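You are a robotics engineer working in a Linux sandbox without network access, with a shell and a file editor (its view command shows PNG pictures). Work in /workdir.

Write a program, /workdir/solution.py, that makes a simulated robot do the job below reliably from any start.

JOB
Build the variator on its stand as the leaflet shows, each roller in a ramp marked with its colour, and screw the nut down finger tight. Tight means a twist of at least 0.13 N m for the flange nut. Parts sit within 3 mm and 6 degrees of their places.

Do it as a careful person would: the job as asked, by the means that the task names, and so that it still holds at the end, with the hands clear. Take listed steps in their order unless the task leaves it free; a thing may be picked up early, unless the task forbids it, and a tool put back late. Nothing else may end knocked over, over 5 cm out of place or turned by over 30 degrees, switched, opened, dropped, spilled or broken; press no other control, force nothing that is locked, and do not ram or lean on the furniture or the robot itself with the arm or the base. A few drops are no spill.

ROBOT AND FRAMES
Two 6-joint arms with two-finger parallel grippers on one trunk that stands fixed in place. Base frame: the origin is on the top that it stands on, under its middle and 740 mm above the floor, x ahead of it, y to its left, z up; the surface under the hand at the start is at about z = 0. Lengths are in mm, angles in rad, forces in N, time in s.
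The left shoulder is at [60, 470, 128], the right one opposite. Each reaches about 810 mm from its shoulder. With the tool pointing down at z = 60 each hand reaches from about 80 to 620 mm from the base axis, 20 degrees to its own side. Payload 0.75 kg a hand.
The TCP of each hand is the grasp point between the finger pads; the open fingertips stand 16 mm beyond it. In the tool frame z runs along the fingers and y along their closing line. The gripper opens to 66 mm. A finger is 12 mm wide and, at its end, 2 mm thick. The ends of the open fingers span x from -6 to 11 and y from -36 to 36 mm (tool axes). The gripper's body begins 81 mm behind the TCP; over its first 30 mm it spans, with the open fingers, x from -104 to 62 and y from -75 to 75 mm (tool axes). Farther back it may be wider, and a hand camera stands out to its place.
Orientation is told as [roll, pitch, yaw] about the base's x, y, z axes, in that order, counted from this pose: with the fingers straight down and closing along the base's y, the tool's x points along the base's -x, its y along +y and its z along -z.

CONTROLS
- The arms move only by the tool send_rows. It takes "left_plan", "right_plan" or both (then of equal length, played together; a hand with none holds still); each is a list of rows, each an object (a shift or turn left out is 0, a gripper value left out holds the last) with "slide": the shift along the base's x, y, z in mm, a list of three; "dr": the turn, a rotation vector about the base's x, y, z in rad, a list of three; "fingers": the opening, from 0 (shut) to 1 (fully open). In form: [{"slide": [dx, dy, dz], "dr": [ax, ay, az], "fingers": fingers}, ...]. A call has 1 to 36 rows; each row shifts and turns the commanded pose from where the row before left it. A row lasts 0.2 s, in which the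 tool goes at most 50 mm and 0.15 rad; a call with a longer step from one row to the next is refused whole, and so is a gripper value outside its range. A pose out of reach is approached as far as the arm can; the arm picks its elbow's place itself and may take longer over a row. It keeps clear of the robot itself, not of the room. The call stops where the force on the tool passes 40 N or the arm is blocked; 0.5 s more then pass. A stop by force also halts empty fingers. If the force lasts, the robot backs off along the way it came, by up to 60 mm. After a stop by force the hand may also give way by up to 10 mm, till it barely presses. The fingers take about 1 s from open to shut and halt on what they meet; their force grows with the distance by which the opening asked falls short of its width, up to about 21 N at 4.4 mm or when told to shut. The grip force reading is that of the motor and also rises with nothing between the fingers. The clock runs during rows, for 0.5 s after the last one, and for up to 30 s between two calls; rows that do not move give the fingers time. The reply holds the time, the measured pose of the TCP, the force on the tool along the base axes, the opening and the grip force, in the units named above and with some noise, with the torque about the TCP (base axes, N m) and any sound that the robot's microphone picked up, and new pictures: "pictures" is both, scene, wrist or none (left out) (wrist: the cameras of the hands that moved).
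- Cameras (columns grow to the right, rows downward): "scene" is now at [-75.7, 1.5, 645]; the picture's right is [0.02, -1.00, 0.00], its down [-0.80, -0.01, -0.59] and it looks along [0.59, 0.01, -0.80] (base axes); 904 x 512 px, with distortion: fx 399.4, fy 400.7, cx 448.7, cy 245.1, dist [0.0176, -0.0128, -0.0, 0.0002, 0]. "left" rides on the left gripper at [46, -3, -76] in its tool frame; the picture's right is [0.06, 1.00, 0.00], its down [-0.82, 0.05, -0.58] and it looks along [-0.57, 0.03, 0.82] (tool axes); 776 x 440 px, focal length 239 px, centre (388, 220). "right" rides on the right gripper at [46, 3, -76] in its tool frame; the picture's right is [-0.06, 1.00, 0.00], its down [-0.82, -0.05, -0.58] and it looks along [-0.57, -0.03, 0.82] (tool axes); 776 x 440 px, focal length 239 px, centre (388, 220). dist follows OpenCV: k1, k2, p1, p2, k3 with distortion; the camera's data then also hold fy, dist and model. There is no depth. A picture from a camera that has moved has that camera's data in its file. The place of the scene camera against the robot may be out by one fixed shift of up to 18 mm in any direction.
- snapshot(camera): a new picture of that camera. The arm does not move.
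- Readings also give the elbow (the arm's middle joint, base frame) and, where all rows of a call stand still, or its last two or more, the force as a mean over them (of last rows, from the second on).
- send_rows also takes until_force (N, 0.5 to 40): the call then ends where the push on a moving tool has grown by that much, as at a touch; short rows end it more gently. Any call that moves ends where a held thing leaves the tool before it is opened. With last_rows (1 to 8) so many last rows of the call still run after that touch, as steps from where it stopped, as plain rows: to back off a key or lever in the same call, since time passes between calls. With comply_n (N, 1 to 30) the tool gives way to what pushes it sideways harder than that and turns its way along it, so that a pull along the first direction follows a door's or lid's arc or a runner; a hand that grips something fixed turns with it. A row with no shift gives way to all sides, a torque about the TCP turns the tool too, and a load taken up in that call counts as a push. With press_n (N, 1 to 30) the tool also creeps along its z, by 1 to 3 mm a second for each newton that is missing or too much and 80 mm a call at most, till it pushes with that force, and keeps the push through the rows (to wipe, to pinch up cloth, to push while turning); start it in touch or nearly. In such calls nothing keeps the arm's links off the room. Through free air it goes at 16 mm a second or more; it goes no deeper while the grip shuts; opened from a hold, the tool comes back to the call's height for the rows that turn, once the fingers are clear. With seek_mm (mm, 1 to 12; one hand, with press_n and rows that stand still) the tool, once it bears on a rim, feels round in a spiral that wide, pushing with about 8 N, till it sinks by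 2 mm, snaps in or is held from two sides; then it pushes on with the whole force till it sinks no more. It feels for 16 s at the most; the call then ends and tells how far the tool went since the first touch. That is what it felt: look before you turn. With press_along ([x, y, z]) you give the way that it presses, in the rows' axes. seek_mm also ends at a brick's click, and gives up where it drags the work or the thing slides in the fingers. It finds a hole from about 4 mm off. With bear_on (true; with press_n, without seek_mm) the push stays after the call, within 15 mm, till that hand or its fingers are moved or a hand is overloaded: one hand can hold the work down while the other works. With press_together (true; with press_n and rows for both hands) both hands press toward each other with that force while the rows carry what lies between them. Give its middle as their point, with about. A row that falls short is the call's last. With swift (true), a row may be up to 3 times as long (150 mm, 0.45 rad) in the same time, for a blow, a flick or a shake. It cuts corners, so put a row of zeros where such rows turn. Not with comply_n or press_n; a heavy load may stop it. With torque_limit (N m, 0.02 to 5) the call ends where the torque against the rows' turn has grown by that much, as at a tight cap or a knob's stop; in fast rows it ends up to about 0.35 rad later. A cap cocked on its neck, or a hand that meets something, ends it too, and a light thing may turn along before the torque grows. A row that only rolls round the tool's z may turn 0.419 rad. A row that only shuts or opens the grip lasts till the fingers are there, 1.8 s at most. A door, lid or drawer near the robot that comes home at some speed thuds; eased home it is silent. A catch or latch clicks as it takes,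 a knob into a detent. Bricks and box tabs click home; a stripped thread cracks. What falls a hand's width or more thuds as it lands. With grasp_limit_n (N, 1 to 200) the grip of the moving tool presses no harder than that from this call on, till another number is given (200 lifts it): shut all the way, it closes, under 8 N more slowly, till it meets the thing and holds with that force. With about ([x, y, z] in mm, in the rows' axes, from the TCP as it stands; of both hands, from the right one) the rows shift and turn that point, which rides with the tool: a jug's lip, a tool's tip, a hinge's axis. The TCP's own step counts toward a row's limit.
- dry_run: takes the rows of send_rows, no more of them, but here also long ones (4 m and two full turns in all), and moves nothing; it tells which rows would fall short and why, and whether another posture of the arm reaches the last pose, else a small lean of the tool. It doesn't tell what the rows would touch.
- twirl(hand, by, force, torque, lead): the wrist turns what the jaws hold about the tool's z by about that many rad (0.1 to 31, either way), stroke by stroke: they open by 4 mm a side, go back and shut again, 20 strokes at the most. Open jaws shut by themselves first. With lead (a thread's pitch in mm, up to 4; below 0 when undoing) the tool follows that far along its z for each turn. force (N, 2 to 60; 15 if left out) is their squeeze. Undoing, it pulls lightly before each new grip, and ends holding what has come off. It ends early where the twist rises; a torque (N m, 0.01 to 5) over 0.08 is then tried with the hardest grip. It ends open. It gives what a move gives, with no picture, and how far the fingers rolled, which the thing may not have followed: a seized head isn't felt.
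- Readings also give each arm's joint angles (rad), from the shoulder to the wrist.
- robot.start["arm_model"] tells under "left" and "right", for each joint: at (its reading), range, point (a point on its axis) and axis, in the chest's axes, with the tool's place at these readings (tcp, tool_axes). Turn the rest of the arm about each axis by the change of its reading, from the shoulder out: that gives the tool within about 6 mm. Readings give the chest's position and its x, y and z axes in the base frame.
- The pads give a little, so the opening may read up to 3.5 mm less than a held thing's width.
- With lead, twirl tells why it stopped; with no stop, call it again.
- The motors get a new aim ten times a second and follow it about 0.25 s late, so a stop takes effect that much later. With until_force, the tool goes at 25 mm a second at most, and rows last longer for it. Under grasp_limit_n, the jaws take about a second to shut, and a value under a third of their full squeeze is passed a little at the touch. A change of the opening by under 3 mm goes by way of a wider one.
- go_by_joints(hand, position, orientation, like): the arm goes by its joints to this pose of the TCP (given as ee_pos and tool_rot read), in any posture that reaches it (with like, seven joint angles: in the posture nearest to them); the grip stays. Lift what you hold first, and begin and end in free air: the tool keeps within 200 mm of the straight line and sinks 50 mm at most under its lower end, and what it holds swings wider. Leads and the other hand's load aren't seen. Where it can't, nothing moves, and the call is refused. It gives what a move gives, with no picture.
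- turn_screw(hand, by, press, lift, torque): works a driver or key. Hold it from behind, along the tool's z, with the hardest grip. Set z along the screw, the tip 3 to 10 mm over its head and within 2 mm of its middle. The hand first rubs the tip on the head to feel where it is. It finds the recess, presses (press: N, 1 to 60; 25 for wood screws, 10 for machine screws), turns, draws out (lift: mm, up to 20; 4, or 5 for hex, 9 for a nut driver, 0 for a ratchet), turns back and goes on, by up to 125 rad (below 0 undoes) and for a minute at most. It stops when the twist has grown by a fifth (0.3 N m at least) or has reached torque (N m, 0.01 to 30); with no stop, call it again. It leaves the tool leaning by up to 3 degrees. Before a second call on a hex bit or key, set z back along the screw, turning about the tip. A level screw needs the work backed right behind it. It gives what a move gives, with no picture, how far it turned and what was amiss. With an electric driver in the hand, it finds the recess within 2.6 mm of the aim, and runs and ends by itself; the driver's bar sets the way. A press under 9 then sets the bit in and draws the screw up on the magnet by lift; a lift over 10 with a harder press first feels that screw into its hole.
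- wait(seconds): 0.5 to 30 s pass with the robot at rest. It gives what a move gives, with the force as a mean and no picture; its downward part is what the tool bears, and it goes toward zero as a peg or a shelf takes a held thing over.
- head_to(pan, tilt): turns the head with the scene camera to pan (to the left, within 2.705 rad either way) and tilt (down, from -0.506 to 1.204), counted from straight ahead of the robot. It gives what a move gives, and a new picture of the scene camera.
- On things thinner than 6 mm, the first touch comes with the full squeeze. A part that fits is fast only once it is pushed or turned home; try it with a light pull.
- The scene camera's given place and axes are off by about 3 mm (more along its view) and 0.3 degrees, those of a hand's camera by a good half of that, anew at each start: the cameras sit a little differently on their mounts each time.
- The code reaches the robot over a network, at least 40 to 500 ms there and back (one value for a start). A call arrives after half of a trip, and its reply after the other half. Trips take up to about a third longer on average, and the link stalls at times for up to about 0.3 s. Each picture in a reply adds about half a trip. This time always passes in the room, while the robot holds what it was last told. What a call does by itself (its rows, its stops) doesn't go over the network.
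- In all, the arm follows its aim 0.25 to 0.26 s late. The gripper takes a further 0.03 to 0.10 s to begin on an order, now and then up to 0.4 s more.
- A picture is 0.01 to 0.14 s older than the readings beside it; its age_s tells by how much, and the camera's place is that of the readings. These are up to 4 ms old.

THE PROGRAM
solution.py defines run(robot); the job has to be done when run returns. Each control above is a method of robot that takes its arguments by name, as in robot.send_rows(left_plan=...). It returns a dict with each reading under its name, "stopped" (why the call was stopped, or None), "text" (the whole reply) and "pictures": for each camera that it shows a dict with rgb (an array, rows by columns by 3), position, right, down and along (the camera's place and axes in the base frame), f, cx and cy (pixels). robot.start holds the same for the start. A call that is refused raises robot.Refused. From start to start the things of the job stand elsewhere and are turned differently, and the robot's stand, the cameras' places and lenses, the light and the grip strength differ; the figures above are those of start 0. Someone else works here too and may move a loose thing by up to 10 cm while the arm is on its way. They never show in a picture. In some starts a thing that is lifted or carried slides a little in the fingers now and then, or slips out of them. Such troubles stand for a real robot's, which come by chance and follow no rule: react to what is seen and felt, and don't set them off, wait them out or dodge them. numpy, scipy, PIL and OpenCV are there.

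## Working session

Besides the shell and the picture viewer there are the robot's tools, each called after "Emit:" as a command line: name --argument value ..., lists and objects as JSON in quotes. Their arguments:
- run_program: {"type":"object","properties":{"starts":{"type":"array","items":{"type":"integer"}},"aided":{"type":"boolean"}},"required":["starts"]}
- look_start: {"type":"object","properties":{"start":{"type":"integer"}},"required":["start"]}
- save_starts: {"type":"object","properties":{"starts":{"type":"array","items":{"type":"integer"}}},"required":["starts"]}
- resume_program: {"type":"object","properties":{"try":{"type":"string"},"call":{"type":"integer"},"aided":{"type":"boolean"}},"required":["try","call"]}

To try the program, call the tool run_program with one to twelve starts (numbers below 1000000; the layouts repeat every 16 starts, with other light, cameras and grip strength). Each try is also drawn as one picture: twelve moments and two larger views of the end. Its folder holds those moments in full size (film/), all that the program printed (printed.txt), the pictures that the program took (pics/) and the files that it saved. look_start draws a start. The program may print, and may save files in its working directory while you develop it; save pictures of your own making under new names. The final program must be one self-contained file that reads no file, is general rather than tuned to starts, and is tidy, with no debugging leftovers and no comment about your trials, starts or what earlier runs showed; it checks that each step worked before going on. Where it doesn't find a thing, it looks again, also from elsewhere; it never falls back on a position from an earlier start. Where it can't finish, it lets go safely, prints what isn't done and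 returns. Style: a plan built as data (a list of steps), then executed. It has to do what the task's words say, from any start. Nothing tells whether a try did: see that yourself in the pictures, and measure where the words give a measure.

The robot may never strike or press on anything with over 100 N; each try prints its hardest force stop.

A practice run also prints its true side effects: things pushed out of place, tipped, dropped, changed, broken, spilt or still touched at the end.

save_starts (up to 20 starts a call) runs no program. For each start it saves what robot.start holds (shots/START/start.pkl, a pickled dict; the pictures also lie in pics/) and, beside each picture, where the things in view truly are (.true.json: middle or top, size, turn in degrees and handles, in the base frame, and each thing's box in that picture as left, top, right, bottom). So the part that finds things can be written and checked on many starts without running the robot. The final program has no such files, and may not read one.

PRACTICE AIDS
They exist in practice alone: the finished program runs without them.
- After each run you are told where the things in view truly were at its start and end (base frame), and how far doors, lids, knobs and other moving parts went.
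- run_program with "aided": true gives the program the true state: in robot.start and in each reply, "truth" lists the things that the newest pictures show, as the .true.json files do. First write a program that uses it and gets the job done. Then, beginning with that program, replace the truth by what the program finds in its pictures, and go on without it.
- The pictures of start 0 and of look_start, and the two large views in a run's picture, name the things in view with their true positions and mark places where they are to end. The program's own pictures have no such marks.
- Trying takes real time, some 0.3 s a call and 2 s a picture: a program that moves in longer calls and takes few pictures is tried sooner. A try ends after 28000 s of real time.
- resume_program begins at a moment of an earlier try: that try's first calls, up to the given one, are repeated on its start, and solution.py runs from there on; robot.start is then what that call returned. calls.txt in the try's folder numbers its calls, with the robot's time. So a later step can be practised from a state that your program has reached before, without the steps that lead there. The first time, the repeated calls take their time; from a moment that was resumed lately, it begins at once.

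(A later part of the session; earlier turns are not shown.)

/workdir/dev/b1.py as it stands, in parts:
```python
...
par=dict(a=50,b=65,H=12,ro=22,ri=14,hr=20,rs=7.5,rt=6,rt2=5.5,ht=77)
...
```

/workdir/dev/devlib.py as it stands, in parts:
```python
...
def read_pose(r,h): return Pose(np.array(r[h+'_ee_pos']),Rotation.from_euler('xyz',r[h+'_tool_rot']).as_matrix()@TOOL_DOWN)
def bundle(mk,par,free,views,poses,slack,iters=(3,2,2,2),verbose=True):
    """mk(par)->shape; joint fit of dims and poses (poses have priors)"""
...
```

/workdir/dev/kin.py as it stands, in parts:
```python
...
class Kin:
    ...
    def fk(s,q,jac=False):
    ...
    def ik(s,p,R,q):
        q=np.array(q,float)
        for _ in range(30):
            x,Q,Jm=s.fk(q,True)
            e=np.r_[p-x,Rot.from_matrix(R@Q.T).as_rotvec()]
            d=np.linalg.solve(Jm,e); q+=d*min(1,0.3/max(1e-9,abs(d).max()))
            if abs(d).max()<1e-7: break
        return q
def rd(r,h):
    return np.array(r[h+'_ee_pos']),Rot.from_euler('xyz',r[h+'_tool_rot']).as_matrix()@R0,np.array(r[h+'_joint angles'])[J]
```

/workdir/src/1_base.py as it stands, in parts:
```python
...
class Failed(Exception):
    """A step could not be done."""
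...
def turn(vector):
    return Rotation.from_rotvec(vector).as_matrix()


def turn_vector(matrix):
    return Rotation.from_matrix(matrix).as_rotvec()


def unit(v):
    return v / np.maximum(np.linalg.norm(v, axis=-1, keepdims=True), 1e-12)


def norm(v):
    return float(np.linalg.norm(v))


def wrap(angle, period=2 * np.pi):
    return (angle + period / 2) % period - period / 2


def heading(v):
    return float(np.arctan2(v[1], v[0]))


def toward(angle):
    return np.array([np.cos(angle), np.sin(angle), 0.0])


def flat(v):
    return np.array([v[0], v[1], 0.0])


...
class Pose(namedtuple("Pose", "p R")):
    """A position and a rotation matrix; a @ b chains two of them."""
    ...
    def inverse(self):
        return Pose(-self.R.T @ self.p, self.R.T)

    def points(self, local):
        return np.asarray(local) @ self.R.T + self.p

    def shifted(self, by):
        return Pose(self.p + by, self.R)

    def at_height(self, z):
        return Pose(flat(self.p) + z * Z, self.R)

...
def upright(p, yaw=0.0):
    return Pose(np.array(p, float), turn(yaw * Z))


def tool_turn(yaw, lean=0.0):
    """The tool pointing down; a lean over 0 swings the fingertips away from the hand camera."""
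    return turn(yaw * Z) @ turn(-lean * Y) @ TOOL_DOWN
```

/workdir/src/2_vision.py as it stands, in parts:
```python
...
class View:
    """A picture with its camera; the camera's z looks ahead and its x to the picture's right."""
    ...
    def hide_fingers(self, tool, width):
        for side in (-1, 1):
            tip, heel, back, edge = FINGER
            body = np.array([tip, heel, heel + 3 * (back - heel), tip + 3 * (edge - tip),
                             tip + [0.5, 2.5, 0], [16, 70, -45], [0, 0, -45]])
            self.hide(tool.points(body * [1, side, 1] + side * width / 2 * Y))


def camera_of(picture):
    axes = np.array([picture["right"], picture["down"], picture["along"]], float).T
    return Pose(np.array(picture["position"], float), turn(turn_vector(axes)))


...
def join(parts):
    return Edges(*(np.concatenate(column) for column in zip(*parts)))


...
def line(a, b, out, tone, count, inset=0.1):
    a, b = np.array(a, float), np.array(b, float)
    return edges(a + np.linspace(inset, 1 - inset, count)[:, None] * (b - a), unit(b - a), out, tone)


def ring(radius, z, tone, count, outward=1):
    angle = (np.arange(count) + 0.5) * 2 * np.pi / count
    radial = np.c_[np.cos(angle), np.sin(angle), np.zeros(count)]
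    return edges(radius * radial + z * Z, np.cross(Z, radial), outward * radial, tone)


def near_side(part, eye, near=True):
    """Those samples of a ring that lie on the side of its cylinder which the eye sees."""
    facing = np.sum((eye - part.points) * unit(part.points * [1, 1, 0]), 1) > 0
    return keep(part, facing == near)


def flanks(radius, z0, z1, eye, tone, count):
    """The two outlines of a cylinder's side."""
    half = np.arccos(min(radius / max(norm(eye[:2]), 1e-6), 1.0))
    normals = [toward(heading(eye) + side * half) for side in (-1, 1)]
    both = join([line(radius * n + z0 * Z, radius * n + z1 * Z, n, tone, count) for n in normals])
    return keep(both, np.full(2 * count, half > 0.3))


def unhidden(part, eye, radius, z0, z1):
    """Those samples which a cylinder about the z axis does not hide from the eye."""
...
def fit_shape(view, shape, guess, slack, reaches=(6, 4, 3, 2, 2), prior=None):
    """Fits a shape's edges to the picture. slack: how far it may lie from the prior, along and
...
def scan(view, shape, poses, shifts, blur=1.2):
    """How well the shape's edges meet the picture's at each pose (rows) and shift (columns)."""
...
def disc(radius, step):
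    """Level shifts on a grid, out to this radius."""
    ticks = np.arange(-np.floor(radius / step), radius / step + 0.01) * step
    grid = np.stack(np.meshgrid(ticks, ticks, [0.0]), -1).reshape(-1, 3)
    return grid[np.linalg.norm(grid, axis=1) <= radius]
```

View /workdir/v/a.png

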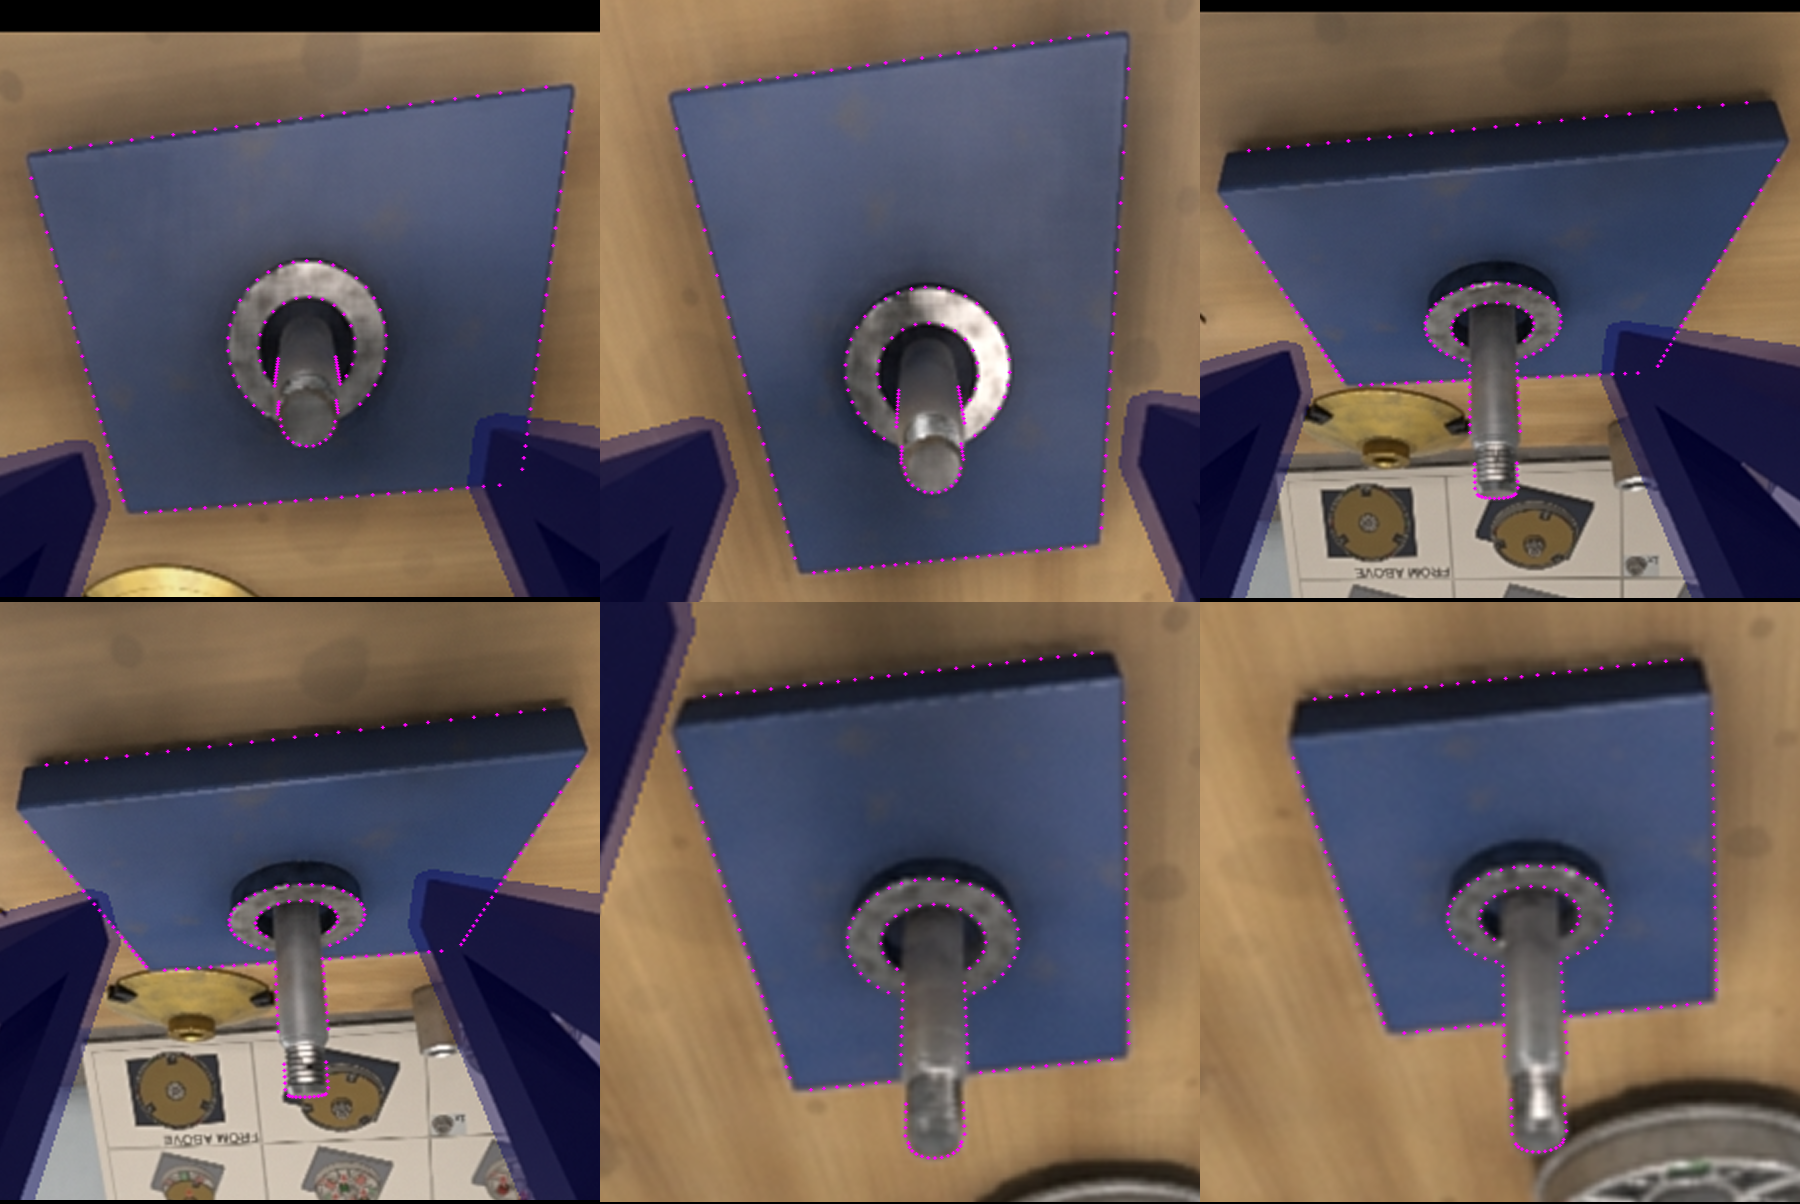

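```bash
cd /workdir; cat > dev/b2.py <<'EOF'
import sys; sys.path.insert(0,'dev')
exec(open('dev/b1.py').read().split("out=pickle")[0])
from kin import Kin,rd
par.update(H=12.3,ro=21.3,ri=13.1,hr=21.5,rs=7.27,rt=5.93,rt2=5.38,ht=75.6)
out=pickle.load(open('dev/pnp.pkl','rb'))
for run in out:
  st,L=pickle.load(open(run+'/log.pkl','rb'))
  for fs in (.98,1,1.02):
    V=[];RR=[]
    for e in out[run]:
        if e[8]>70 and e[7]<.2 and L[e[0]][0]!='f' and e[1]=='right':
            r=L[e[0]][4]; v=View(r['pictures'][e[1]]); v.hide_fingers(read_pose(r,e[1]),r[e[1]+'_width']); v.read=v.camera; v.camera=Pose(e[10],e[9]); V.append(v); RR.append(r); v.focal*=fs
    S=upright([295,-60,10])
    p,poses=bundle(mk,par,list(par)[1:],V,[S]*len(V),[20,20,20,.2,.2,.2],(3,2,2),verbose=False)
    K=Kin(st,'right')
    T=[S@q.inverse()@v.camera@v.read.inverse()@read_pose(r,'right') for v,q,r in zip(V,poses,RR)]
    qs=[K.ik(*rd(r,'right')) for r in RR]
    for mode in(0,1):
        def f(x):
            o=[]
            for t,q in zip(T,qs):
                g=K.fk(q,True)[2][2]/1000
                pp,R=K.fk(q+x[:6]+mode*np.r_[0,x[15:17],0,x[17],0]*g)
                pp=pp+R@x[6:9]+x[12:15]; R=R@turn(x[9:12])
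                o.append(np.r_[pp-t.p,np.degrees(turn_vector(R@t.R.T))*2])
            return np.r_[np.ravel(o),x[:6]/.3,x[6:9]/10,x[9:12]/.01,x[12:15]/30,x[15:18]/0.2]
        r=least_squares(f,np.zeros(18),loss='soft_l1',f_scale=.5); x=r.x
        res=r.fun[:6*len(T)].reshape(-1,6)*[1,1,1,.5,.5,.5]
        if fs==1: print('   jo',np.degrees(x[:6]),'tool',x[6:9],np.degrees(x[9:12]),'base',x[12:15],'flex',x[15:18]*1000)
        if fs==1 or mode: print(fs,mode,'ht %.1f'%p['ht'],'rms',res.std(0),'max',abs(res).max(0))
EOF
python3 dev/b2.py
```

```text
0.98 1 ht 75.1 rms [0.4  0.42 0.52 0.18 0.14 0.07] max [1.07 1.12 1.78 0.76 0.33 0.17]
   jo [ 0.9   0.26  0.47 -2.82  1.26 -4.59] tool [ 0.6  -0.29  0.37] [ 0.19 -0.04 -0.  ] base [ 5.38  1.78 -0.79] flex [0. 0. 0.]
1 0 ht 75.5 rms [0.45 0.28 0.51 0.14 0.08 0.08] max [0.98 0.73 1.55 0.46 0.29 0.31]
   jo [ 0.91  0.13  0.82 -2.83  1.28 -4.58] tool [ 0.63 -0.27  0.17] [ 0.18 -0.04 -0.  ] base [ 5.56  1.92 -1.3 ] flex [-3.33 19.82 32.32]
1 1 ht 75.5 rms [0.47 0.23 0.51 0.15 0.08 0.07] max [1.15 0.52 1.61 0.59 0.28 0.28]
1.02 1 ht 75.6 rms [0.77 0.51 0.64 0.19 0.13 0.1 ] max [2.61 1.87 1.7  0.6  0.39 0.3 ]
0.98 1 ht 75.3 rms [0.28 0.19 0.49 0.11 0.1  0.06] max [0.73 0.6  1.24 0.24 0.26 0.11]
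   jo [-1.03  0.09 -0.64  2.9  -0.28  1.62] tool [-0.25 -1.11 -0.89] [-0.18 -0.03  0.  ] base [-3.53 -3.42 -0.86] flex [0. 0. 0.]
1 0 ht 75.6 rms [0.37 0.58 0.41 0.08 0.1  0.05] max [1.12 1.81 1.23 0.16 0.2  0.09]
   jo [-1.01 -0.25 -0.08  2.91 -0.2   1.64] tool [-0.21 -1.12 -1.07] [-0.18 -0.03  0.  ] base [-3.17 -3.16 -1.68] flex [ -9.22  32.2  -24.41]
1 1 ht 75.6 rms [0.38 0.55 0.42 0.07 0.1  0.04] max [1.17 1.74 1.3  0.16 0.22 0.09]
1.02 1 ht 76.0 rms [0.68 1.05 0.48 0.1  0.16 0.09] max [2.67 3.84 1.23 0.21 0.48 0.18]
0.98 1 ht 75.3 rms [0.21 0.14 0.23 0.08 0.1  0.05] max [0.6  0.29 0.67 0.18 0.27 0.13]
   jo [-0.22  0.19  0.06  0.45  1.29  2.06] tool [-0.94 -0.11  2.43] [0.2  0.01 0.  ] base [ 5.12 -0.7  -0.08] flex [0. 0. 0.]
1 0 ht 75.8 rms [0.29 0.39 0.23 0.04 0.09 0.05] max [0.95 1.38 0.64 0.08 0.34 0.17]
   jo [-0.22  0.32  0.21  0.46  1.29  2.06] tool [-0.94 -0.09  2.55] [0.2  0.01 0.  ] base [ 5.03 -0.91  0.24] flex [ 2.62 11.69 -6.51]
1 1 ht 75.8 rms [0.28 0.39 0.25 0.04 0.09 0.05] max [0.91 1.33 0.84 0.09 0.35 0.18]
1.02 1 ht 75.9 rms [0.66 0.83 0.41 0.09 0.16 0.08] max [2.7  3.25 1.47 0.19 0.47 0.22]
```

```bash
cd /workdir
cat > src/4_arm.py <<'EOF'


# ---------------------------------------------------------------- the arms

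FULL_OPENING = 66.0
REACH = 580.0                                                  # shoulder to wrist, elbow still bent
PLAY = np.array([3.0, 17.0, 9.0, 5.0, 4.5, 4.0]) * 1e-3        # a joint lags its order by about this


class Dropped(Failed):
    """The hand has lost what it held."""


class Arm:
    """One arm. Its poses are true ones: the readings corrected by what its camera has measured."""

    def __init__(self, cell, side):
        start = cell.robot.start
        model = start["arm_model"][side]
        chest = Pose(np.array(start["chest position"]), np.array(start["chest axes"]).T)
        self.cell, self.side = cell, side
        self.used = [i for i, axis in enumerate(model["axis"]) if any(axis)]
        self.rest = np.array(model["at"])[self.used]
        self.limits = np.array(model["range"])[self.used]
        self.pivots = chest.points(np.array(model["point"])[self.used])
        self.axes = unit(np.array(model["axis"])[self.used] @ chest.R.T)
        self.tool = chest @ Pose(np.array(model["tcp"]), turn(turn_vector(np.array(model["tool_axes"]).T)))
        self.shoulder = self.pivots[1]
        self.hand_length = norm(self.tool.p - self.pivots[4])
        self.errors = np.zeros(15)
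        self.sightings = []
        self.play, self.sag = PLAY.copy(), np.zeros(6)
        self.read(start)
        self.order = self.q.copy()
        self.mount = self.chain(self.q)[0].inverse() @ camera_of(start["pictures"][side])

    # -- kinematics

    def chain(self, q):
        """The tool's pose at these joint angles, and its Jacobian."""
        link, axes, pivots = Pose(np.zeros(3), np.eye(3)), [], []
        turns = turn(self.axes * (q - self.rest)[:, None])
        for axis, pivot, R in zip(self.axes, self.pivots, turns):
            axes.append(link.R @ axis)
            pivots.append(link.points(pivot))
            link = link @ Pose(pivot - R @ pivot, R)
        tool = link @ self.tool
        return tool, np.r_[np.cross(axes, tool.p - np.array(pivots)).T, np.array(axes).T]

    def solve(self, pose, q):
        """The joint angles near q that give this pose, or None."""
        for _ in range(40):
            tool, jacobian = self.chain(q)
            miss = np.r_[pose.p - tool.p, turn_vector(pose.R @ tool.R.T)]
            step = np.linalg.lstsq(jacobian, miss, rcond=1e-7)[0]
            q = q + step * min(1.0, 0.3 / max(abs(step).max(), 1e-12))
            if abs(step).max() < 1e-6:
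                return q
        return None

    def true_pose(self, q, errors=None):
        """errors: six joint offsets, the base's shift, and the tool's shift and turn."""
        e = self.errors if errors is None else errors
        return (self.chain(q + e[:6])[0] @ Pose(e[9:12], turn(e[12:]))).shifted(e[6:9])

    def joints_for(self, pose, seed=None):
        """The readings at which the tool truly has this pose; None if it is out of reach."""
        e = self.errors
        plain = pose.shifted(-e[6:9]) @ Pose(e[9:12], turn(e[12:])).inverse()
        wrist = plain.p - self.hand_length * plain.axis - self.shoulder
        if norm(wrist) > REACH + 14:
            return None
        if seed is None:
            bearing = heading(wrist) * self.axes[0, 2]
            roll = wrap(heading(wrist) - heading(plain.R[:, 1]) + np.pi / 2)
            seed = np.array([bearing, 0.2, 1.3, 0.0, 1.5, roll])
        q = self.solve(plain, seed + e[:6])
        if q is None:
            return None
        q = q - e[:6]
        inside = np.all((q > self.limits[:, 0] + 0.03) & (q < self.limits[:, 1] - 0.03))
        return q if inside else None

    def reaches(self, *poses):
        return all(norm(pose.p - self.hand_length * pose.axis - self.shoulder) <= REACH
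                   and self.joints_for(pose) is not None for pose in poses)

    def bearing(self, point):
        return heading(point - self.shoulder)

    def read(self, reply):
        angles = Rotation.from_euler("xyz", reply[self.side + "_tool_rot"])
        told = Pose(np.array(reply[self.side + "_ee_pos"], float), angles.as_matrix() @ TOOL_DOWN)
        rough = np.array(reply[self.side + "_joint angles"])[self.used]
        exact = self.solve(told, rough)
        self.q = exact if exact is not None and abs(exact - rough).max() < 0.02 else rough
        self.width = reply[self.side + "_width"]
        self.squeeze = reply[self.side + "_grasp_force"]
        self.picture = reply["pictures"].get(self.side) if reply.get("pictures") else None

    @property
    def pose(self):
        return self.true_pose(self.q)

    def calibrate(self, camera):
        """Learns the arm's errors from one more true pose of its camera."""
        self.sightings.append((self.q.copy(), camera))
        spread = np.r_[np.array([1, 0.5, 0.7, 3, 3, 4]) * DEG, [5, 5, 3], [1, 1, 1], np.full(3, 0.2 * DEG)]

        def misses(errors):
            found = [(self.true_pose(q, errors), seen @ self.mount.inverse()) for q, seen in self.sightings]
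            return np.concatenate([errors / spread] + [
                np.r_[(a.p - b.p) / 0.4, turn_vector(a.R @ b.R.T) / (0.12 * DEG)] for a, b in found])

        self.errors = least_squares(misses, self.errors, x_scale=spread).x

    # -- moving

    def track(self, goals, pace):
        """Joint angles along straight lines through the goals, a row apart."""
        track = [self.q]
        for goal in goals:
            first, begin = track[-1], self.true_pose(track[-1])
            last = self.joints_for(goal)
            if last is None:
                raise Failed(f"the {self.side} hand cannot reach {goal.p.round()}")
            turning = max(norm(turn_vector(goal.R @ begin.R.T)), abs(last - first)[3:].max())
            rows = int(np.ceil(max(norm(goal.p - begin.p) / pace, turning / 0.12, 1)))
            for t in np.arange(1, rows) / rows:
                between = first + t * (last - first)
                wanted = Pose(begin.p + t * (goal.p - begin.p), self.true_pose(between).R)
                straight = self.joints_for(wanted, between)
                track.append(between if straight is None else straight)
            track.append(last)
        return np.array(track)

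    def send(self, orders, opening=None, look=False):
        """Plays these joint orders as rows."""
        rows, poses = [], [self.chain(q)[0] for q in [self.order] + list(orders)]
        for a, b in zip(poses, poses[1:]):
            slide, dr = b.p - a.p, turn_vector(b.R @ a.R.T)
            parts = int(max(norm(slide) / 49, norm(dr) / 0.147)) + 1
            rows += [{"slide": (slide / parts).tolist(), "dr": (dr / parts).tolist()} for _ in range(parts)]
        if opening is not None:
            rows[0]["fingers"] = opening / FULL_OPENING
        for first in range(0, len(rows), 36):
            pictures = "wrist" if look and first + 36 >= len(rows) else "none"
            reply = self.cell.call("send_rows", pictures=pictures, **{self.side + "_plan": rows[first:first + 36]})
            if reply["stopped"]:
                self.order = self.q + self.sag
                return reply["stopped"]
        self.order = orders[-1]
        return None

    def move(self, *goals, pace=35.0, opening=None, look=False, free=True):
        """Goes through these poses. Each joint is led by its friction, so that it keeps to the
        track, and is eased at the end. A free move, which touches nothing, also teaches that lead."""
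        track = self.track(goals, pace)
        sense = np.sign(np.diff(track, axis=0)) * (np.ptp(track, axis=0) > 3e-4)
        orders = [track[0] + 0.8 * sense[0] * self.play] + list(track[1:] + sense * self.play)
        orders += [orders[-1], track[-1]]
        stopped = self.send([q + self.sag for q in orders], opening, look)
        if stopped:
            raise Failed(f"the {self.side} hand was stopped: {stopped}")
        if free:
            short = np.clip(track[-1] - self.q, -0.02, 0.02) * abs(sense[-1])
            self.sag += 0.55 * short
            self.play = np.clip(self.play + 0.3 * short * sense[-1], 0.3 * PLAY, 2.5 * PLAY)

    def settle(self, goal, within=0.4, look=False):
        """Goes to a pose and corrects until the readings agree with it."""
        for _ in range(5):
            miss = goal.p - self.pose.p
            if norm(miss * [1, 1, 0.5]) < within and norm(turn_vector(goal.R @ self.pose.R.T)) < within * DEG:
                break
            self.move(goal, pace=12.0)
        return self.look() if look else None

    def set_fingers(self, opening):
        self.cell.call("send_rows", **{self.side + "_plan": [{"fingers": opening / FULL_OPENING}]})

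    def look(self):
        if self.picture is None:
            self.cell.call("snapshot", camera=self.side)
        view = View(self.picture, self.pose @ self.mount)
        view.hide_fingers(self.pose, self.width)
        return view
EOF
cat > src/3_shapes.py <<'EOF'


# ---------------------------------------------------------------- the things, as edge models
# Each takes the eye's place in the thing's own frame, whose origin is the middle of its foot.

BOARD_TOP = 10.0


def stand_base(eye):
    sides = []
    for normal, half, span in ((X, 50, 65), (-X, 50, 65), (Y, 65, 50), (-Y, 65, 50)):
        middle = half * normal + (0.0 if eye @ normal > half else 12.3) * Z
        across = span * np.cross(Z, normal)
        sides.append(line(middle - across, middle + across, normal, BLUE, 24, 0.05))
    return join(sides)


def shaft_end(eye):
    return join([flanks(5.95, 66, 74, eye, ANY, 5), near_side(ring(5.4, 75.6, ANY, 24), eye, False)])


def bare_stand(eye):
    low = join([stand_base(eye), ring(21.3, 21.5, -BLUE, 40), ring(13.1, 21.5, LIGHT, 24, -1)])
    return join([unhidden(low, eye, 8.5, 12, 77), flanks(7.3, 32, 60, eye, ANY, 10), shaft_end(eye)])


def fingertips(width):
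    def shape(eye):
        parts = []
        for side in (-1, 1):
            tip, heel, back, edge = FINGER * [1, side, 1] + side * width / 2 * Y
            parts += [line(tip, heel, -side * Y, DARK, 8, 0.2),
                      line(heel, heel + 0.6 * (back - heel), -side * Y, DARK, 16, 0.07),
                      line(tip, tip + 0.55 * (edge - tip), X + Z, DARK, 16)]
        return join(parts)
    return shape
EOF
cat > dev/hooks.py <<'EOF'
import pickle, traceback
class Recorder:
    def __init__(s,robot):
        s.r=robot; s.start=robot.start; s.Refused=robot.Refused; s.log=[]; s.t=0
    def pack(s,r):
        r=dict(r); r['pictures']={k:{**p,'rgb':cv2.imencode('.png',p['rgb'])[1]} for k,p in (r.get('pictures') or {}).items()}; return r
    def __getattr__(s,name):
        def f(**a):
            r=getattr(s.r,name)(**a); s.log.append((name,a,s.pack(r))); s.t=r.get('t',s.t); return r
        return f
    def dump(s): pickle.dump((s.pack(s.start),s.log),open('rec.pkl','wb'))
def truth(r,name):
    return [t for t in r['truth'] if name in t['name']]
EOF
cat > dev/exp1.py <<'EOF'
class Cell:
    def __init__(self, robot):
        self.robot = robot
        self.arms = {side: Arm(self, side) for side in ("left", "right")}
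    def call(self, control, **arguments):
        reply = getattr(self.robot, control)(**arguments)
        for arm in self.arms.values():
            arm.read(reply)
        self.last=reply
        return reply
S=upright([295,-60,10])
def calib(arm,poses):
    for n,g in enumerate(poses):
        arm.move(g,look=True,opening=66); v=arm.look()
        if n==0:
            v2=View(arm.picture,arm.mount)
            f=fit_shape(v2,fingertips(arm.width),upright([0,0,0]),[2,2,2,1e-4,1e-4,1e-4],(10,7,5,3,2,2))
            arm.mount=arm.mount.shifted(-f.pose.p); print('mount',f.pose.p,f.share); v=arm.look()
        sh=disc(40,2.5); ps=[upright(S.p,a*DEG) for a in range(-9,10,3)]
        sc=scan(v,stand_base,ps,sh,2.5); i,j=np.unravel_index(sc.argmax(),sc.shape)
        f=fit_shape(v,stand_base,ps[i].shifted(sh[j]),[20,20,20,.1,.1,.1],(14,10,6,4))
        f=fit_shape(v,bare_stand,f.pose,[20,20,20,.1,.1,.1],(6,4,3,2,2))
        print('stand',f.pose.p-S.p,np.degrees(turn_vector(f.pose.R)),f.share,f.count)
        arm.calibrate(S@f.pose.inverse()@v.camera)
    print(np.degrees(arm.errors[:6]),arm.errors[6:12])
def run0(robot):
    np.set_printoptions(precision=2,suppress=True,linewidth=200)
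    c=Cell(robot); R=c.arms['right']; Lf=c.arms['left']; D=[]
    Lf.move(Pose(np.array([280,400,200.]),tool_turn(0)))
    calib(R,[Pose(S.p+np.array(p,float),tool_turn(y,l)) for p,y,l in(([0,0,150],0.5,0),([-10,-40,120],1.5,0.3),([-20,0,115],-0.3,0))])
    rng=np.random.default_rng(0)
    for i in range(8):
        g=Pose(S.p+[0,0,125]+rng.normal(0,1,3)*(8 if i<3 else 2),tool_turn(0.5)); o=[]
        for k in range(3):
            R.move(g,pace=12); o.append(np.r_[R.pose.p-g.p,np.degrees(norm(turn_vector(R.pose.R@g.R.T)))])
        print(*o,R.play*1e3)
    T=robot.start
    for name,top,zs in (('plate',33,(50,)),('sleeve',48,(70,)),('nut',12,(36,)),('red roller',28,(50,)),('pulley',38,(60,))):
        t=truth(T,name)[0]; p=np.array(t['centre']); z=t['foot_top_z'][1]
        R.move(R.pose.at_height(140))
        b=R.bearing(p)
        for n,(dy,lean,back,up) in enumerate(((0,0,0,70),(0,0,0,22),(-1.2,0,0,22),(0.0,0.6,15,35),(0.9,0.5,15,35),(0,-0.4,-10,45))):
            g=Pose(flat(p)+(z+up)*Z-back*toward(b+dy),tool_turn(b+dy,lean))
            if not R.reaches(g): print('skip',name,n); continue
            if n==0: R.move(g.at_height(140))
            R.move(g,look=True); v=R.look(); D.append((name,t,v.camera,R.pose,R.width,R.picture))
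    pickle.dump([(a,b,tuple(c_),tuple(d),e,f) for a,b,c_,d,e,f in D],open('parts.pkl','wb'))
def run(robot):
    robot=Recorder(robot)
    try: run0(robot)
    except Exception: traceback.print_exc(file=__import__('sys').stdout)
    robot.dump()
EOF
cat src/*.py dev/hooks.py dev/exp1.py > solution.py; python3 -c "
import pickle,numpy as np
exec(open('solution.py').read())
class R: start=pickle.load(open('shots/14/start.pkl','rb'))
c=Cell(R)
for h,a in c.arms.items():
    print(a.q,a.pose,a.mount.p,a.hand_length)
    for y in(-1,0,1,2): print(a.joints_for(Pose(np.array([250,0,100.]),tool_turn(y))))
"
```

```text
[ 2.21622015e-03 -6.82752264e-02  1.73017391e+00 -1.91707263e-03
  1.49042124e+00  1.50674822e-03] Pose(p=array([395.6, 469.6, 204.3]), R=array([[-9.99950000e-01,  1.99996533e-05, -9.99981333e-03],
       [-9.97441271e-15,  9.99998000e-01,  1.99999867e-03],
       [ 9.99983333e-03,  1.99989867e-03, -9.99948001e-01]])) [ 46.54769752  -3.05091718 -74.54450858] 199.81143610914765
[1.18649065e+00 5.65949224e-01 1.17054169e+00 2.14187660e-04
 1.40581061e+00 1.85597946e-01]
[1.18641685e+00 5.65395102e-01 1.17149120e+00 8.15799299e-04
 1.40492921e+00 1.18542466e+00]
None
None
[ 6.26609603e-01 -1.96724969e-01  1.38702419e+00  5.57475685e-04
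  1.96047171e+00  6.23893841e-01] Pose(p=array([ 284. , -307.8,  345.6]), R=array([[-0.9999735 , -0.00203497, -0.00698984],
       [-0.00199995,  0.99998543, -0.00501397],
       [ 0.00699994, -0.00499986, -0.999963  ]])) [ 46.52077687   3.31556715 -75.29372042] 199.7078366013713
[1.18654483e+00 5.65432641e-01 1.17191545e+00 6.54828797e-04
 1.40370409e+00 2.18549416e+00]
[1.18656725e+00 5.65689346e-01 1.17147538e+00 7.49168345e-04
 1.40465206e+00 1.18550139e+00]
[1.18668877e+00 5.65790859e-01 1.17130122e+00 1.47912273e-04
 1.40521614e+00 1.85722497e-01]
[ 1.18679767e+00  5.65643816e-01  1.17155319e+00 -5.96283172e-04
  1.40487791e+00 -8.14045559e-01]
```

```bash
cd /workdir; python3 - <<'EOF'
s=open('src/4_arm.py').read()
s=s.replace("roll = wrap(heading(wrist) - heading(plain.R[:, 1]) + np.pi / 2)","roll = wrap(heading(wrist) - heading(plain.R[:, 1]) + np.pi / 2) * (self.axes[5] @ self.tool.axis)")
open('src/4_arm.py','w').write(s)
EOF
cat src/*.py dev/hooks.py dev/exp1.py > solution.py
```

```text
(no output)
```

Emit:
run_program --starts '[14]' --aided true

```text
start 14: the program ran to its end; ended at 121 s after 55 calls; force stops 0; side effects: none; picture: runs/007_start14/film.png
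truly, at the start (base frame, mm): steel sleeve middle [437.0, 166.0, 29.0], turned 142.0 degrees; variator pulley middle [426.0, -151.0, 24.0], turned 179.0 degrees; red roller middle [301.0, -195.0, 19.0], turned 0.0 degrees; green roller middle [246.0, -195.0, 19.0], turned 0.0 degrees; red roller middle [246.0, -257.0, 19.0], turned 0.0 degrees; green roller middle [301.0, -257.0, 19.0], turned 0.0 degrees; red roller middle [301.0, -319.0, 19.0], turned 0.0 degrees; green roller middle [246.0, -319.0, 19.0], turned 0.0 degrees; ramp plate middle [158.0, -37.0, 11.0], turned 154.0 degrees; flange nut middle [433.0, 19.0, 16.0], turned -43.0 degrees; brown shorts middle [366.0, 566.0, 38.0], its own corners (two of the hem, then the upper outer ends) [[376.0, 612.0, 5.0], [246.0, 603.0, 5.0], [248.0, 498.0, 10.0], [396.0, 473.0, 6.0]], the middle of its top edge [290.0, 546.0, 5.0], 18% lying open; small yellow tub middle [345.0, 560.0, 43.0], turned -90.0 degrees; variator stand middle [295.0, -60.0, 49.0], turned -90.0 degrees; variator parts board middle [340.0, -60.0, 7.0], turned -90.0 degrees
truly, at the end (base frame, mm): steel sleeve middle [437.0, 166.0, 29.0], turned 142.0 degrees; variator pulley middle [426.0, -151.0, 24.0], turned 179.0 degrees; red roller middle [301.0, -195.0, 19.0], turned 0.0 degrees; green roller middle [246.0, -195.0, 19.0], turned 0.0 degrees; red roller middle [246.0, -257.0, 19.0], turned 0.0 degrees; green roller middle [301.0, -257.0, 19.0], turned 0.0 degrees; red roller middle [301.0, -319.0, 19.0], turned 0.0 degrees; green roller middle [246.0, -319.0, 19.0], turned 0.0 degrees; ramp plate middle [158.0, -37.0, 11.0], turned 154.0 degrees; flange nut middle [433.0, 19.0, 16.0], turned -43.0 degrees; variator parts board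 middle [340.0, -60.0, 7.0], turned -90.0 degrees; variator stand middle [295.0, -60.0, 49.0], turned -90.0 degrees; variator leaflet middle [616.0, -61.0, 133.0], turned -91.0 degrees; brown shorts middle [366.0, 566.0, 38.0], its own corners (two of the hem, then the upper outer ends) [[376.0, 612.0, 5.0], [246.0, 603.0, 5.0], [248.0, 498.0, 10.0], [396.0, 473.0, 6.0]], the middle of its top edge [290.0, 546.0, 5.0], 18% lying open; small yellow tub middle [345.0, 560.0, 43.0], turned -90.0 degrees
mount [-1.43  0.13 -0.61] 0.9875
stand [-6.34 -0.69  1.29] [ 0.77  1.99 -3.71] 0.9840425531914894 188
stand [ 0.58 -0.45  0.31] [ 0.14  0.04 -0.22] 0.9945652173913043 184
stand [ 0.75 -0.37 -0.21] [ 0.09 -0.45 -0.04] 0.9774011299435028 177
[ 0.55 -0.1  -0.1  -2.04 -0.13 -3.06] [-1.22  3.14 -2.18 -0.1   0.25  0.37]
[ 0.49  1.07 -0.45  0.19] [-0.88 -1.13 -2.86  0.19] [-0.28 -0.63 -0.75  0.18] [ 0.9  21.98 10.86  1.5   6.96  1.41]
[-0.62  0.49  0.07  0.28] [0.79 0.49 0.78 0.2 ] [-0.11 -0.1  -3.22  0.23] [ 0.9  20.91  5.2   1.88  1.35  2.55]
[-1.71 -1.12  2.21  0.34] [-0.22  0.3   1.44  0.25] [-0.32  0.3  -1.48  0.21] [ 1.87 22.76  6.01  1.5   1.35  1.8 ]
[2.14 0.59 1.3  0.34] [-0.14  0.59  1.29  0.09] [-0.35 -0.21  0.09  0.3 ] [ 2.49 21.91  7.37  1.93  1.35  1.37]
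[-0.32 -0.61  0.35  0.07] [-0.42 -0.72 -1.37  0.39] [ 0.28  0.   -0.64  0.08] [ 3.08 22.54  6.68  2.62  1.35  1.33]
[-0.92 -0.18  0.08  0.18] [ 0.68  0.43 -0.89  0.12] [-0.03  1.43  0.09  0.16] [ 2.9  22.51  7.54  1.5   1.75  1.91]
[ 0.68 -0.54  0.95  0.27] [ 0.36 -0.04  1.43  0.27] [-0.53 -0.24 -0.87  0.26] [ 2.74 21.31  5.71  1.5   1.35  1.56]
[-0.15  2.17 -0.82  0.33] [-0.12 -0.76 -0.74  0.51] [0.26 0.45 0.88 0.25] [ 3.26 23.5   8.48  1.5   1.73  3.  ]
skip sleeve 0
skip sleeve 1
skip sleeve 2
skip sleeve 3
skip sleeve 4
skip sleeve 5
skip nut 0
skip nut 1
skip nut 2
skip nut 5
skip pulley 5
```

```bash
cd /workdir; cat >> dev/devlib.py <<'EOF'
def unpack(r):
    r=dict(r); r['pictures']={k:{**p,'rgb':cv2.imdecode(p['rgb'],1)} for k,p in r['pictures'].items()}; return r
def load(run):
    st,log=pickle.load(open(run+'/rec.pkl','rb')); return unpack(st),log
class FakeCell:
    def __init__(s,st): s.robot=s; s.start=st
EOF
cat > dev/an8.py <<'EOF'
import sys; sys.path.insert(0,'dev')
from devlib import *
np.set_printoptions(precision=1,floatmode='fixed',sign=' ')
st,log=load(sys.argv[1]); A=Arm(FakeCell(st),'right'); cmd=A.chain(A.q)[0]; qc=A.q.copy()
for n,(name,a,r) in enumerate(log):
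    if 'right_plan' not in a: continue
    Q=[]
    for row in a['right_plan']:
        cmd=Pose(cmd.p+row.get('slide',0),turn(row.get('dr',[0,0,0]))@cmd.R); qc=A.solve(cmd,qc); Q.append(qc)
    q0=A.q.copy(); A.read({**r,'pictures':None})
    if 4<n<30: print(n,'push',' '.join('%6.1f'%x for x in (Q[-2]-q0)*1e3),'| moved',' '.join('%6.1f'%x for x in(A.q-q0)*1e3),'| lag',' '.join('%5.1f'%x for x in (Q[-2]-A.q)*1e3),'| rest',' '.join('%5.1f'%x for x in (Q[-1]-A.q)*1e3))
EOF
python3 dev/an8.py runs/007_start14
```

```text
5 push   -0.9  -34.2    6.4   -0.6   10.8    0.0 | moved    0.4   -3.6   13.8   -0.5   -3.8    0.2 | lag  -1.3 -30.6  -7.4  -0.2  14.6  -0.1 | rest  -1.3  -8.2 -21.1   1.3   9.7  -1.3
6 push   -1.3   14.6  -37.7   -0.5   20.7    0.4 | moved    0.0    1.4   -9.3   -1.4    7.6    0.5 | lag  -1.3  13.2 -28.3   1.0  13.1  -0.1 | rest  -1.3  -8.8 -18.2   2.6   6.0  -1.5
7 push   -5.4  -40.0   13.3    4.7  -14.1   -6.1 | moved   -2.5  -11.4   22.8    2.8  -17.8   -5.5 | lag  -2.9 -28.6  -9.4   1.9   3.8  -0.6 | rest  -2.0  -6.6 -20.3   0.4  10.7   0.8
8 push   -3.7   15.9  -32.0   -2.1   18.8    3.3 | moved   -1.3    5.3  -10.7   -3.1    9.7    5.4 | lag  -2.4  10.6 -21.3   1.0   9.1  -2.1 | rest  -1.2 -10.7 -11.4   2.5   3.5  -3.3
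9 push    0.1  -32.8    0.4    4.7   -3.4   -6.2 | moved    1.0   -1.4   15.7    0.1  -14.3    1.5 | lag  -0.9 -31.4 -15.3   4.6  11.0  -7.6 | rest  -2.0 -11.0 -22.9   3.1  15.0  -6.4
10 push   -7.9   68.4  -98.8    5.7   28.1  -16.1 | moved   -4.0   51.1  -71.0    2.6   21.0  -13.6 | lag  -3.9  17.3 -27.7   3.1   7.2  -2.6 | rest  -3.0  -3.6 -22.5   1.2   5.8   0.0
11 push   -5.0   22.9  -30.5   -1.0    1.7    3.7 | moved   -0.1    3.4   -2.9   -2.5   -6.3    7.0 | lag  -4.9  19.5 -27.6   1.5   8.0  -3.4 | rest  -3.6  -3.4 -21.4   3.0   9.3  -4.6
12 push   -5.9   22.2  -27.9    5.1   11.3   -7.2 | moved   -0.4    6.9   -1.3    1.4    2.0   -0.6 | lag  -5.5  15.4 -26.6   3.6   9.4  -6.6 | rest  -3.8  -8.5 -20.3   2.1   8.0  -5.4
13 push   11.8  -87.9   54.3    0.5   -7.2    9.4 | moved   10.4  -57.4   63.3   -1.1  -15.1   10.1 | lag   1.4 -30.4  -9.1   1.6   8.0  -0.7 | rest  -0.5  -7.7 -15.1   3.1   9.3  -2.5
14 push    3.9  -31.1   -4.2    5.0   11.2    1.1 | moved    4.4    0.4   -0.6   -0.5    6.5    4.6 | lag  -0.5 -31.5  -3.6   5.5   4.7  -3.6 | rest  -3.3  -8.5 -11.4   4.0   3.4  -6.0
15 push   -6.4  -32.5    1.7    6.5   -1.0   -9.0 | moved   -0.9   -6.1   13.7    1.1  -13.0   -3.5 | lag  -5.5 -26.4 -12.0   5.5  12.0  -5.6 | rest  -3.1  -3.1 -21.6   3.6  13.4  -3.9
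16 push    3.9   21.7   -9.8    3.7    7.6    2.7 | moved    3.8    2.4    4.0    1.2   -1.4    5.5 | lag   0.1  19.3 -13.8   2.4   8.9  -2.8 | rest  -2.4  -2.7 -21.2   2.4  10.3  -4.2
17 push    0.5   21.5  -29.3    0.5   10.4   -4.1 | moved   -0.7    4.8   -1.8    1.8    3.1   -0.9 | lag   1.2  16.7 -27.5  -1.3   7.4  -3.2 | rest  -1.4  -6.0 -21.0   0.6   7.4  -3.2
18 push    2.2  -29.3  -28.5   -3.8    6.0   -1.7 | moved    0.9   -0.5   -1.7   -3.5   -2.8    1.4 | lag   1.3 -28.8 -26.8  -0.3   8.8  -3.1 | rest  -1.7  -6.7 -20.0   2.5  10.2  -4.5
19 push  -11.2   17.5  -36.8    5.4   19.3  -12.6 | moved   -5.7    0.1   -8.9    2.7    9.6   -7.8 | lag  -5.5  17.4 -27.9   2.7   9.7  -4.9 | rest  -2.4  -5.1 -21.3   0.1   8.4  -3.5
20 push   -6.0   18.1  -28.8   -3.0    6.1   -1.9 | moved   -1.1    4.9   -4.5   -2.8   -0.9   -0.8 | lag  -4.9  13.2 -24.3  -0.2   7.0  -1.1 | rest  -1.6  -9.6 -17.3   1.7   8.3  -2.3
21 push    1.7  -33.4   -9.5    3.9    6.3    0.3 | moved    1.2   -0.9   -1.8    2.8   -0.4    0.9 | lag   0.5 -32.5  -7.6   1.1   6.6  -0.6 | rest  -2.6 -10.9 -13.6  -0.6   8.2  -2.3
22 push   -6.7   23.7  -41.4   -3.3   19.1   -2.7 | moved   -2.3   11.6  -22.5   -4.5   15.1    2.7 | lag  -4.3  12.1 -18.9   1.2   4.0  -5.4 | rest  -1.4 -10.4 -11.4   2.7   2.3  -5.4
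23 push    1.7  -33.1   -2.7    5.5   -2.5   -7.3 | moved   -0.3   -3.5    4.0    3.3   -6.3   -0.8 | lag   1.9 -29.6  -6.7   2.2   3.8  -6.5 | rest  -0.7  -7.3 -12.9   0.7   5.2  -4.6
24 push    2.8   15.6   -6.2   -1.3    5.2   -8.2 | moved    1.9    3.1    2.8   -1.1   -0.1   -5.1 | lag   1.0  12.4  -8.9  -0.2   5.4  -3.1 | rest  -2.0  -9.0 -15.3   1.3   5.4  -0.6
25 push  -12.3  -38.3   -1.8    1.4    2.8   -7.6 | moved   -5.2   -4.8    4.2   -0.1   -6.7    1.6 | lag  -7.1 -33.5  -6.0   1.5   9.5  -9.2 | rest  -4.4 -12.2 -11.7   1.5  10.8  -7.7
26 push   -9.4  -36.4   -3.8    1.5   15.3  -14.0 | moved   -3.4    0.4   -0.9    0.3   13.7   -3.1 | lag  -6.0 -36.7  -2.9   1.1   1.6 -10.9 | rest  -2.5 -14.4  -9.4   1.1   0.3  -7.7
27 push    1.2  -39.9   -0.0    1.1   -5.4  -13.1 | moved    1.0   -3.6    0.3   -0.9   -6.7   -6.0 | lag   0.2 -36.3  -0.3   2.0   1.3  -7.1 | rest  -3.1 -12.9  -7.8   2.0   2.6  -3.1
28 push   -3.0  -38.0  -26.6    1.2   15.4   -4.6 | moved    0.0   -8.7    0.3    0.2    3.4    0.2 | lag  -3.0 -29.3 -26.9   1.0  12.0  -4.8 | rest  -3.0  -5.8 -18.4   1.0  10.3  -4.8
29 push  304.9 -126.4  146.3    3.9  -42.6 -547.8 | moved  296.5  -95.1  145.8    9.2  -38.4 -547.7 | lag   8.4 -31.3   0.6  -5.3  -4.3  -0.1 | rest   5.1  -9.9 -10.7  -6.8  -0.4   2.9
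```

```bash
cd /workdir; python3 - <<'EOF'
s=open('dev/exp1.py').read()
head=s.split("def run0")[0]; tail="def run(robot):"+s.split("def run(robot):")[1]
tail=tail.replace("    try: run0(robot)","    import sys; out=sys.stdout; sys.stdout=open('out.txt','w')\n    try: run0(robot)").replace("    robot.dump()","    sys.stdout.close(); sys.stdout=out; robot.dump()")
open('dev/exph.py','w').write(head+tail)
EOF
cat > dev/exp2.py <<'EOF'
def mv(self,goal,pre,post,hold,pace=12,learn=(0.3,0.15)):
    track=self.track([goal],pace)
    sense=np.sign(np.diff(track,axis=0))*(np.ptp(track,axis=0)>3e-4)
    a=self.order-self.sag; b=track[0]+0.8*sense[0]*self.play
    orders=[a+(b-a)*(k+1)/pre for k in range(pre)]+list(track[1:]+sense*self.play)
    e=orders[-1]; orders+=[e]*hold+[e+(track[-1]-e)*(k+1)/post for k in range(post)]
    self.send([q+self.sag for q in orders])
    short=np.clip(track[-1]-self.q,-.02,.02)*abs(sense[-1])
    self.sag+=learn[0]*short; self.play=np.clip(self.play+learn[1]*short*sense[-1],0.3*PLAY,2.5*PLAY)
    return track[-1]-self.q
def run0(robot):
    np.set_printoptions(precision=2,suppress=True,linewidth=200)
    c=Cell(robot); R=c.arms['right']
    rng=np.random.default_rng(0)
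    g0=Pose(S.p+[0,0,135],tool_turn(0.5)); R.move(g0)
    for i in range(8): mv(R,g0.shifted(rng.normal(0,6,3)),2,2,1,learn=(.5,.3))
    for pre,post,hold,pace in((1,1,1,12),(4,4,1,12),(4,1,1,12),(1,4,1,12),(1,0,0,12),(4,0,0,12),(4,4,1,1.5)):
        E=[];Q=[]
        for i in range(14):
            g=g0.shifted(rng.normal(0,2,3)); Q.append(mv(R,g,pre,post,hold,pace)); E.append(R.pose.p-g.p)
        print(pre,post,hold,pace,'rms',np.sqrt(np.mean(np.square(E),0)),np.sqrt(np.mean(np.square(Q),0))*1e3,R.play*1e3)
    for pace in(30,10,4):
        E=[]
        for i in range(4):
            g=g0.shifted([0,0,-15]); mv(R,g.shifted([0,0,30]),3,3,1,30); mv(R,g,3,3,1,pace); E.append(R.pose.p-g.p)
        print('down',pace,*E)
EOF
cat src/*.py dev/hooks.py dev/exph.py dev/exp2.py > solution.py
```

```text
(no output)
```

Emit:
run_program --starts '[14]' --aided true

```text
start 14: the program ran to its end; ended at 271 s after 131 calls; force stops 0; side effects: none; picture: runs/008_start14/film.png
truly, at the start (base frame, mm): steel sleeve middle [437.0, 166.0, 29.0], turned 142.0 degrees; variator pulley middle [426.0, -151.0, 24.0], turned 179.0 degrees; red roller middle [301.0, -195.0, 19.0], turned 0.0 degrees; green roller middle [246.0, -195.0, 19.0], turned 0.0 degrees; red roller middle [246.0, -257.0, 19.0], turned 0.0 degrees; green roller middle [301.0, -257.0, 19.0], turned 0.0 degrees; red roller middle [301.0, -319.0, 19.0], turned 0.0 degrees; green roller middle [246.0, -319.0, 19.0], turned 0.0 degrees; ramp plate middle [158.0, -37.0, 11.0], turned 154.0 degrees; flange nut middle [433.0, 19.0, 16.0], turned -43.0 degrees; brown shorts middle [366.0, 566.0, 38.0], its own corners (two of the hem, then the upper outer ends) [[376.0, 612.0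, 5.0], [246.0, 603.0, 5.0], [248.0, 498.0, 10.0], [396.0, 473.0, 6.0]], the middle of its top edge [290.0, 546.0, 5.0], 18% lying open; small yellow tub middle [345.0, 560.0, 43.0], turned -90.0 degrees; variator stand middle [295.0, -60.0, 49.0], turned -90.0 degrees; variator parts board middle [340.0, -60.0, 7.0], turned -90.0 degrees
truly, at the end (base frame, mm): steel sleeve middle [437.0, 166.0, 29.0], turned 142.0 degrees; variator pulley middle [426.0, -151.0, 24.0], turned 179.0 degrees; red roller middle [301.0, -195.0, 19.0], turned 0.0 degrees; green roller middle [246.0, -195.0, 19.0], turned 0.0 degrees; red roller middle [246.0, -257.0, 19.0], turned 0.0 degrees; green roller middle [301.0, -257.0, 19.0], turned 0.0 degrees; red roller middle [301.0, -319.0, 19.0], turned 0.0 degrees; green roller middle [246.0, -319.0, 19.0], turned 0.0 degrees; ramp plate middle [158.0, -37.0, 11.0], turned 154.0 degrees; flange nut middle [433.0, 19.0, 16.0], turned -43.0 degrees; variator stand middle [295.0, -60.0, 49.0], turned -90.0 degrees; variator parts board middle [340.0, -60.0, 7.0], turned -90.0 degrees; brown shorts middle [366.0, 566.0, 38.0], its own corners (two of the hem, then the upper outer ends) [[376.0, 612.0, 5.0], [246.0, 603.0, 5.0], [248.0, 498.0, 10.0], [396.0, 473.0, 6.0]], the middle of its top edge [290.0, 546.0, 5.0], 18% lying open; small yellow tub middle [345.0, 560.0, 43.0], turned -90.0 degrees; variator leaflet middle [616.0, -61.0, 133.0], turned -91.0 degrees
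```

```bash
cd /workdir; cat $(ls -d runs/* | tail -1)/out.txt
```

```text
1 1 1 12 rms [1.01 0.76 0.88] [1.63 3.22 5.39 1.91 2.9  2.17] [ 2.71 23.    9.32  1.9   4.1   1.4 ]
4 4 1 12 rms [0.33 0.77 0.99] [1.67 2.84 2.85 2.15 3.48 2.71] [ 2.8  22.62  7.63  2.01  2.89  1.76]
4 1 1 12 rms [0.99 1.06 1.48] [1.72 3.65 6.83 1.33 4.16 1.84] [ 2.47 21.45  9.2   1.76  2.47  3.04]
1 4 1 12 rms [0.75 0.79 1.38] [1.38 3.51 4.64 0.98 3.88 1.81] [ 1.85 20.48  5.27  1.66  1.96  2.05]
1 0 0 12 rms [1.   1.16 0.71] [2.05 4.63 7.06 1.26 3.93 4.15] [ 3.04 23.08 11.28  1.5   5.02  2.82]
4 0 0 12 rms [1.02 1.1  1.13] [2.13 3.05 6.25 1.35 4.22 3.69] [ 2.13 24.38 14.59  1.5   8.08  2.29]
4 4 1 1.5 rms [0.74 1.29 1.  ] [1.39 3.25 5.54 1.93 3.72 3.05] [ 1.38 21.8   8.99  1.64  3.72  1.2 ]
down 30 [-2.2 -1.6  0.9] [ 0.7  0.5 -2.6] [ 0.2 -0.4 -0.5] [ 0.6  0.5 -1.1]
down 10 [1.1 1.3 0.8] [-0.8 -1.2  1.3] [ 1.2  0.6 -0.1] [ 0.9 -0.3  0.6]
down 4 [-0.5 -0.3 -0.7] [-1.7 -1.6 -1.1] [ 0.3 -0.5 -0.2] [ 0.5 -0.4  0.9]
```

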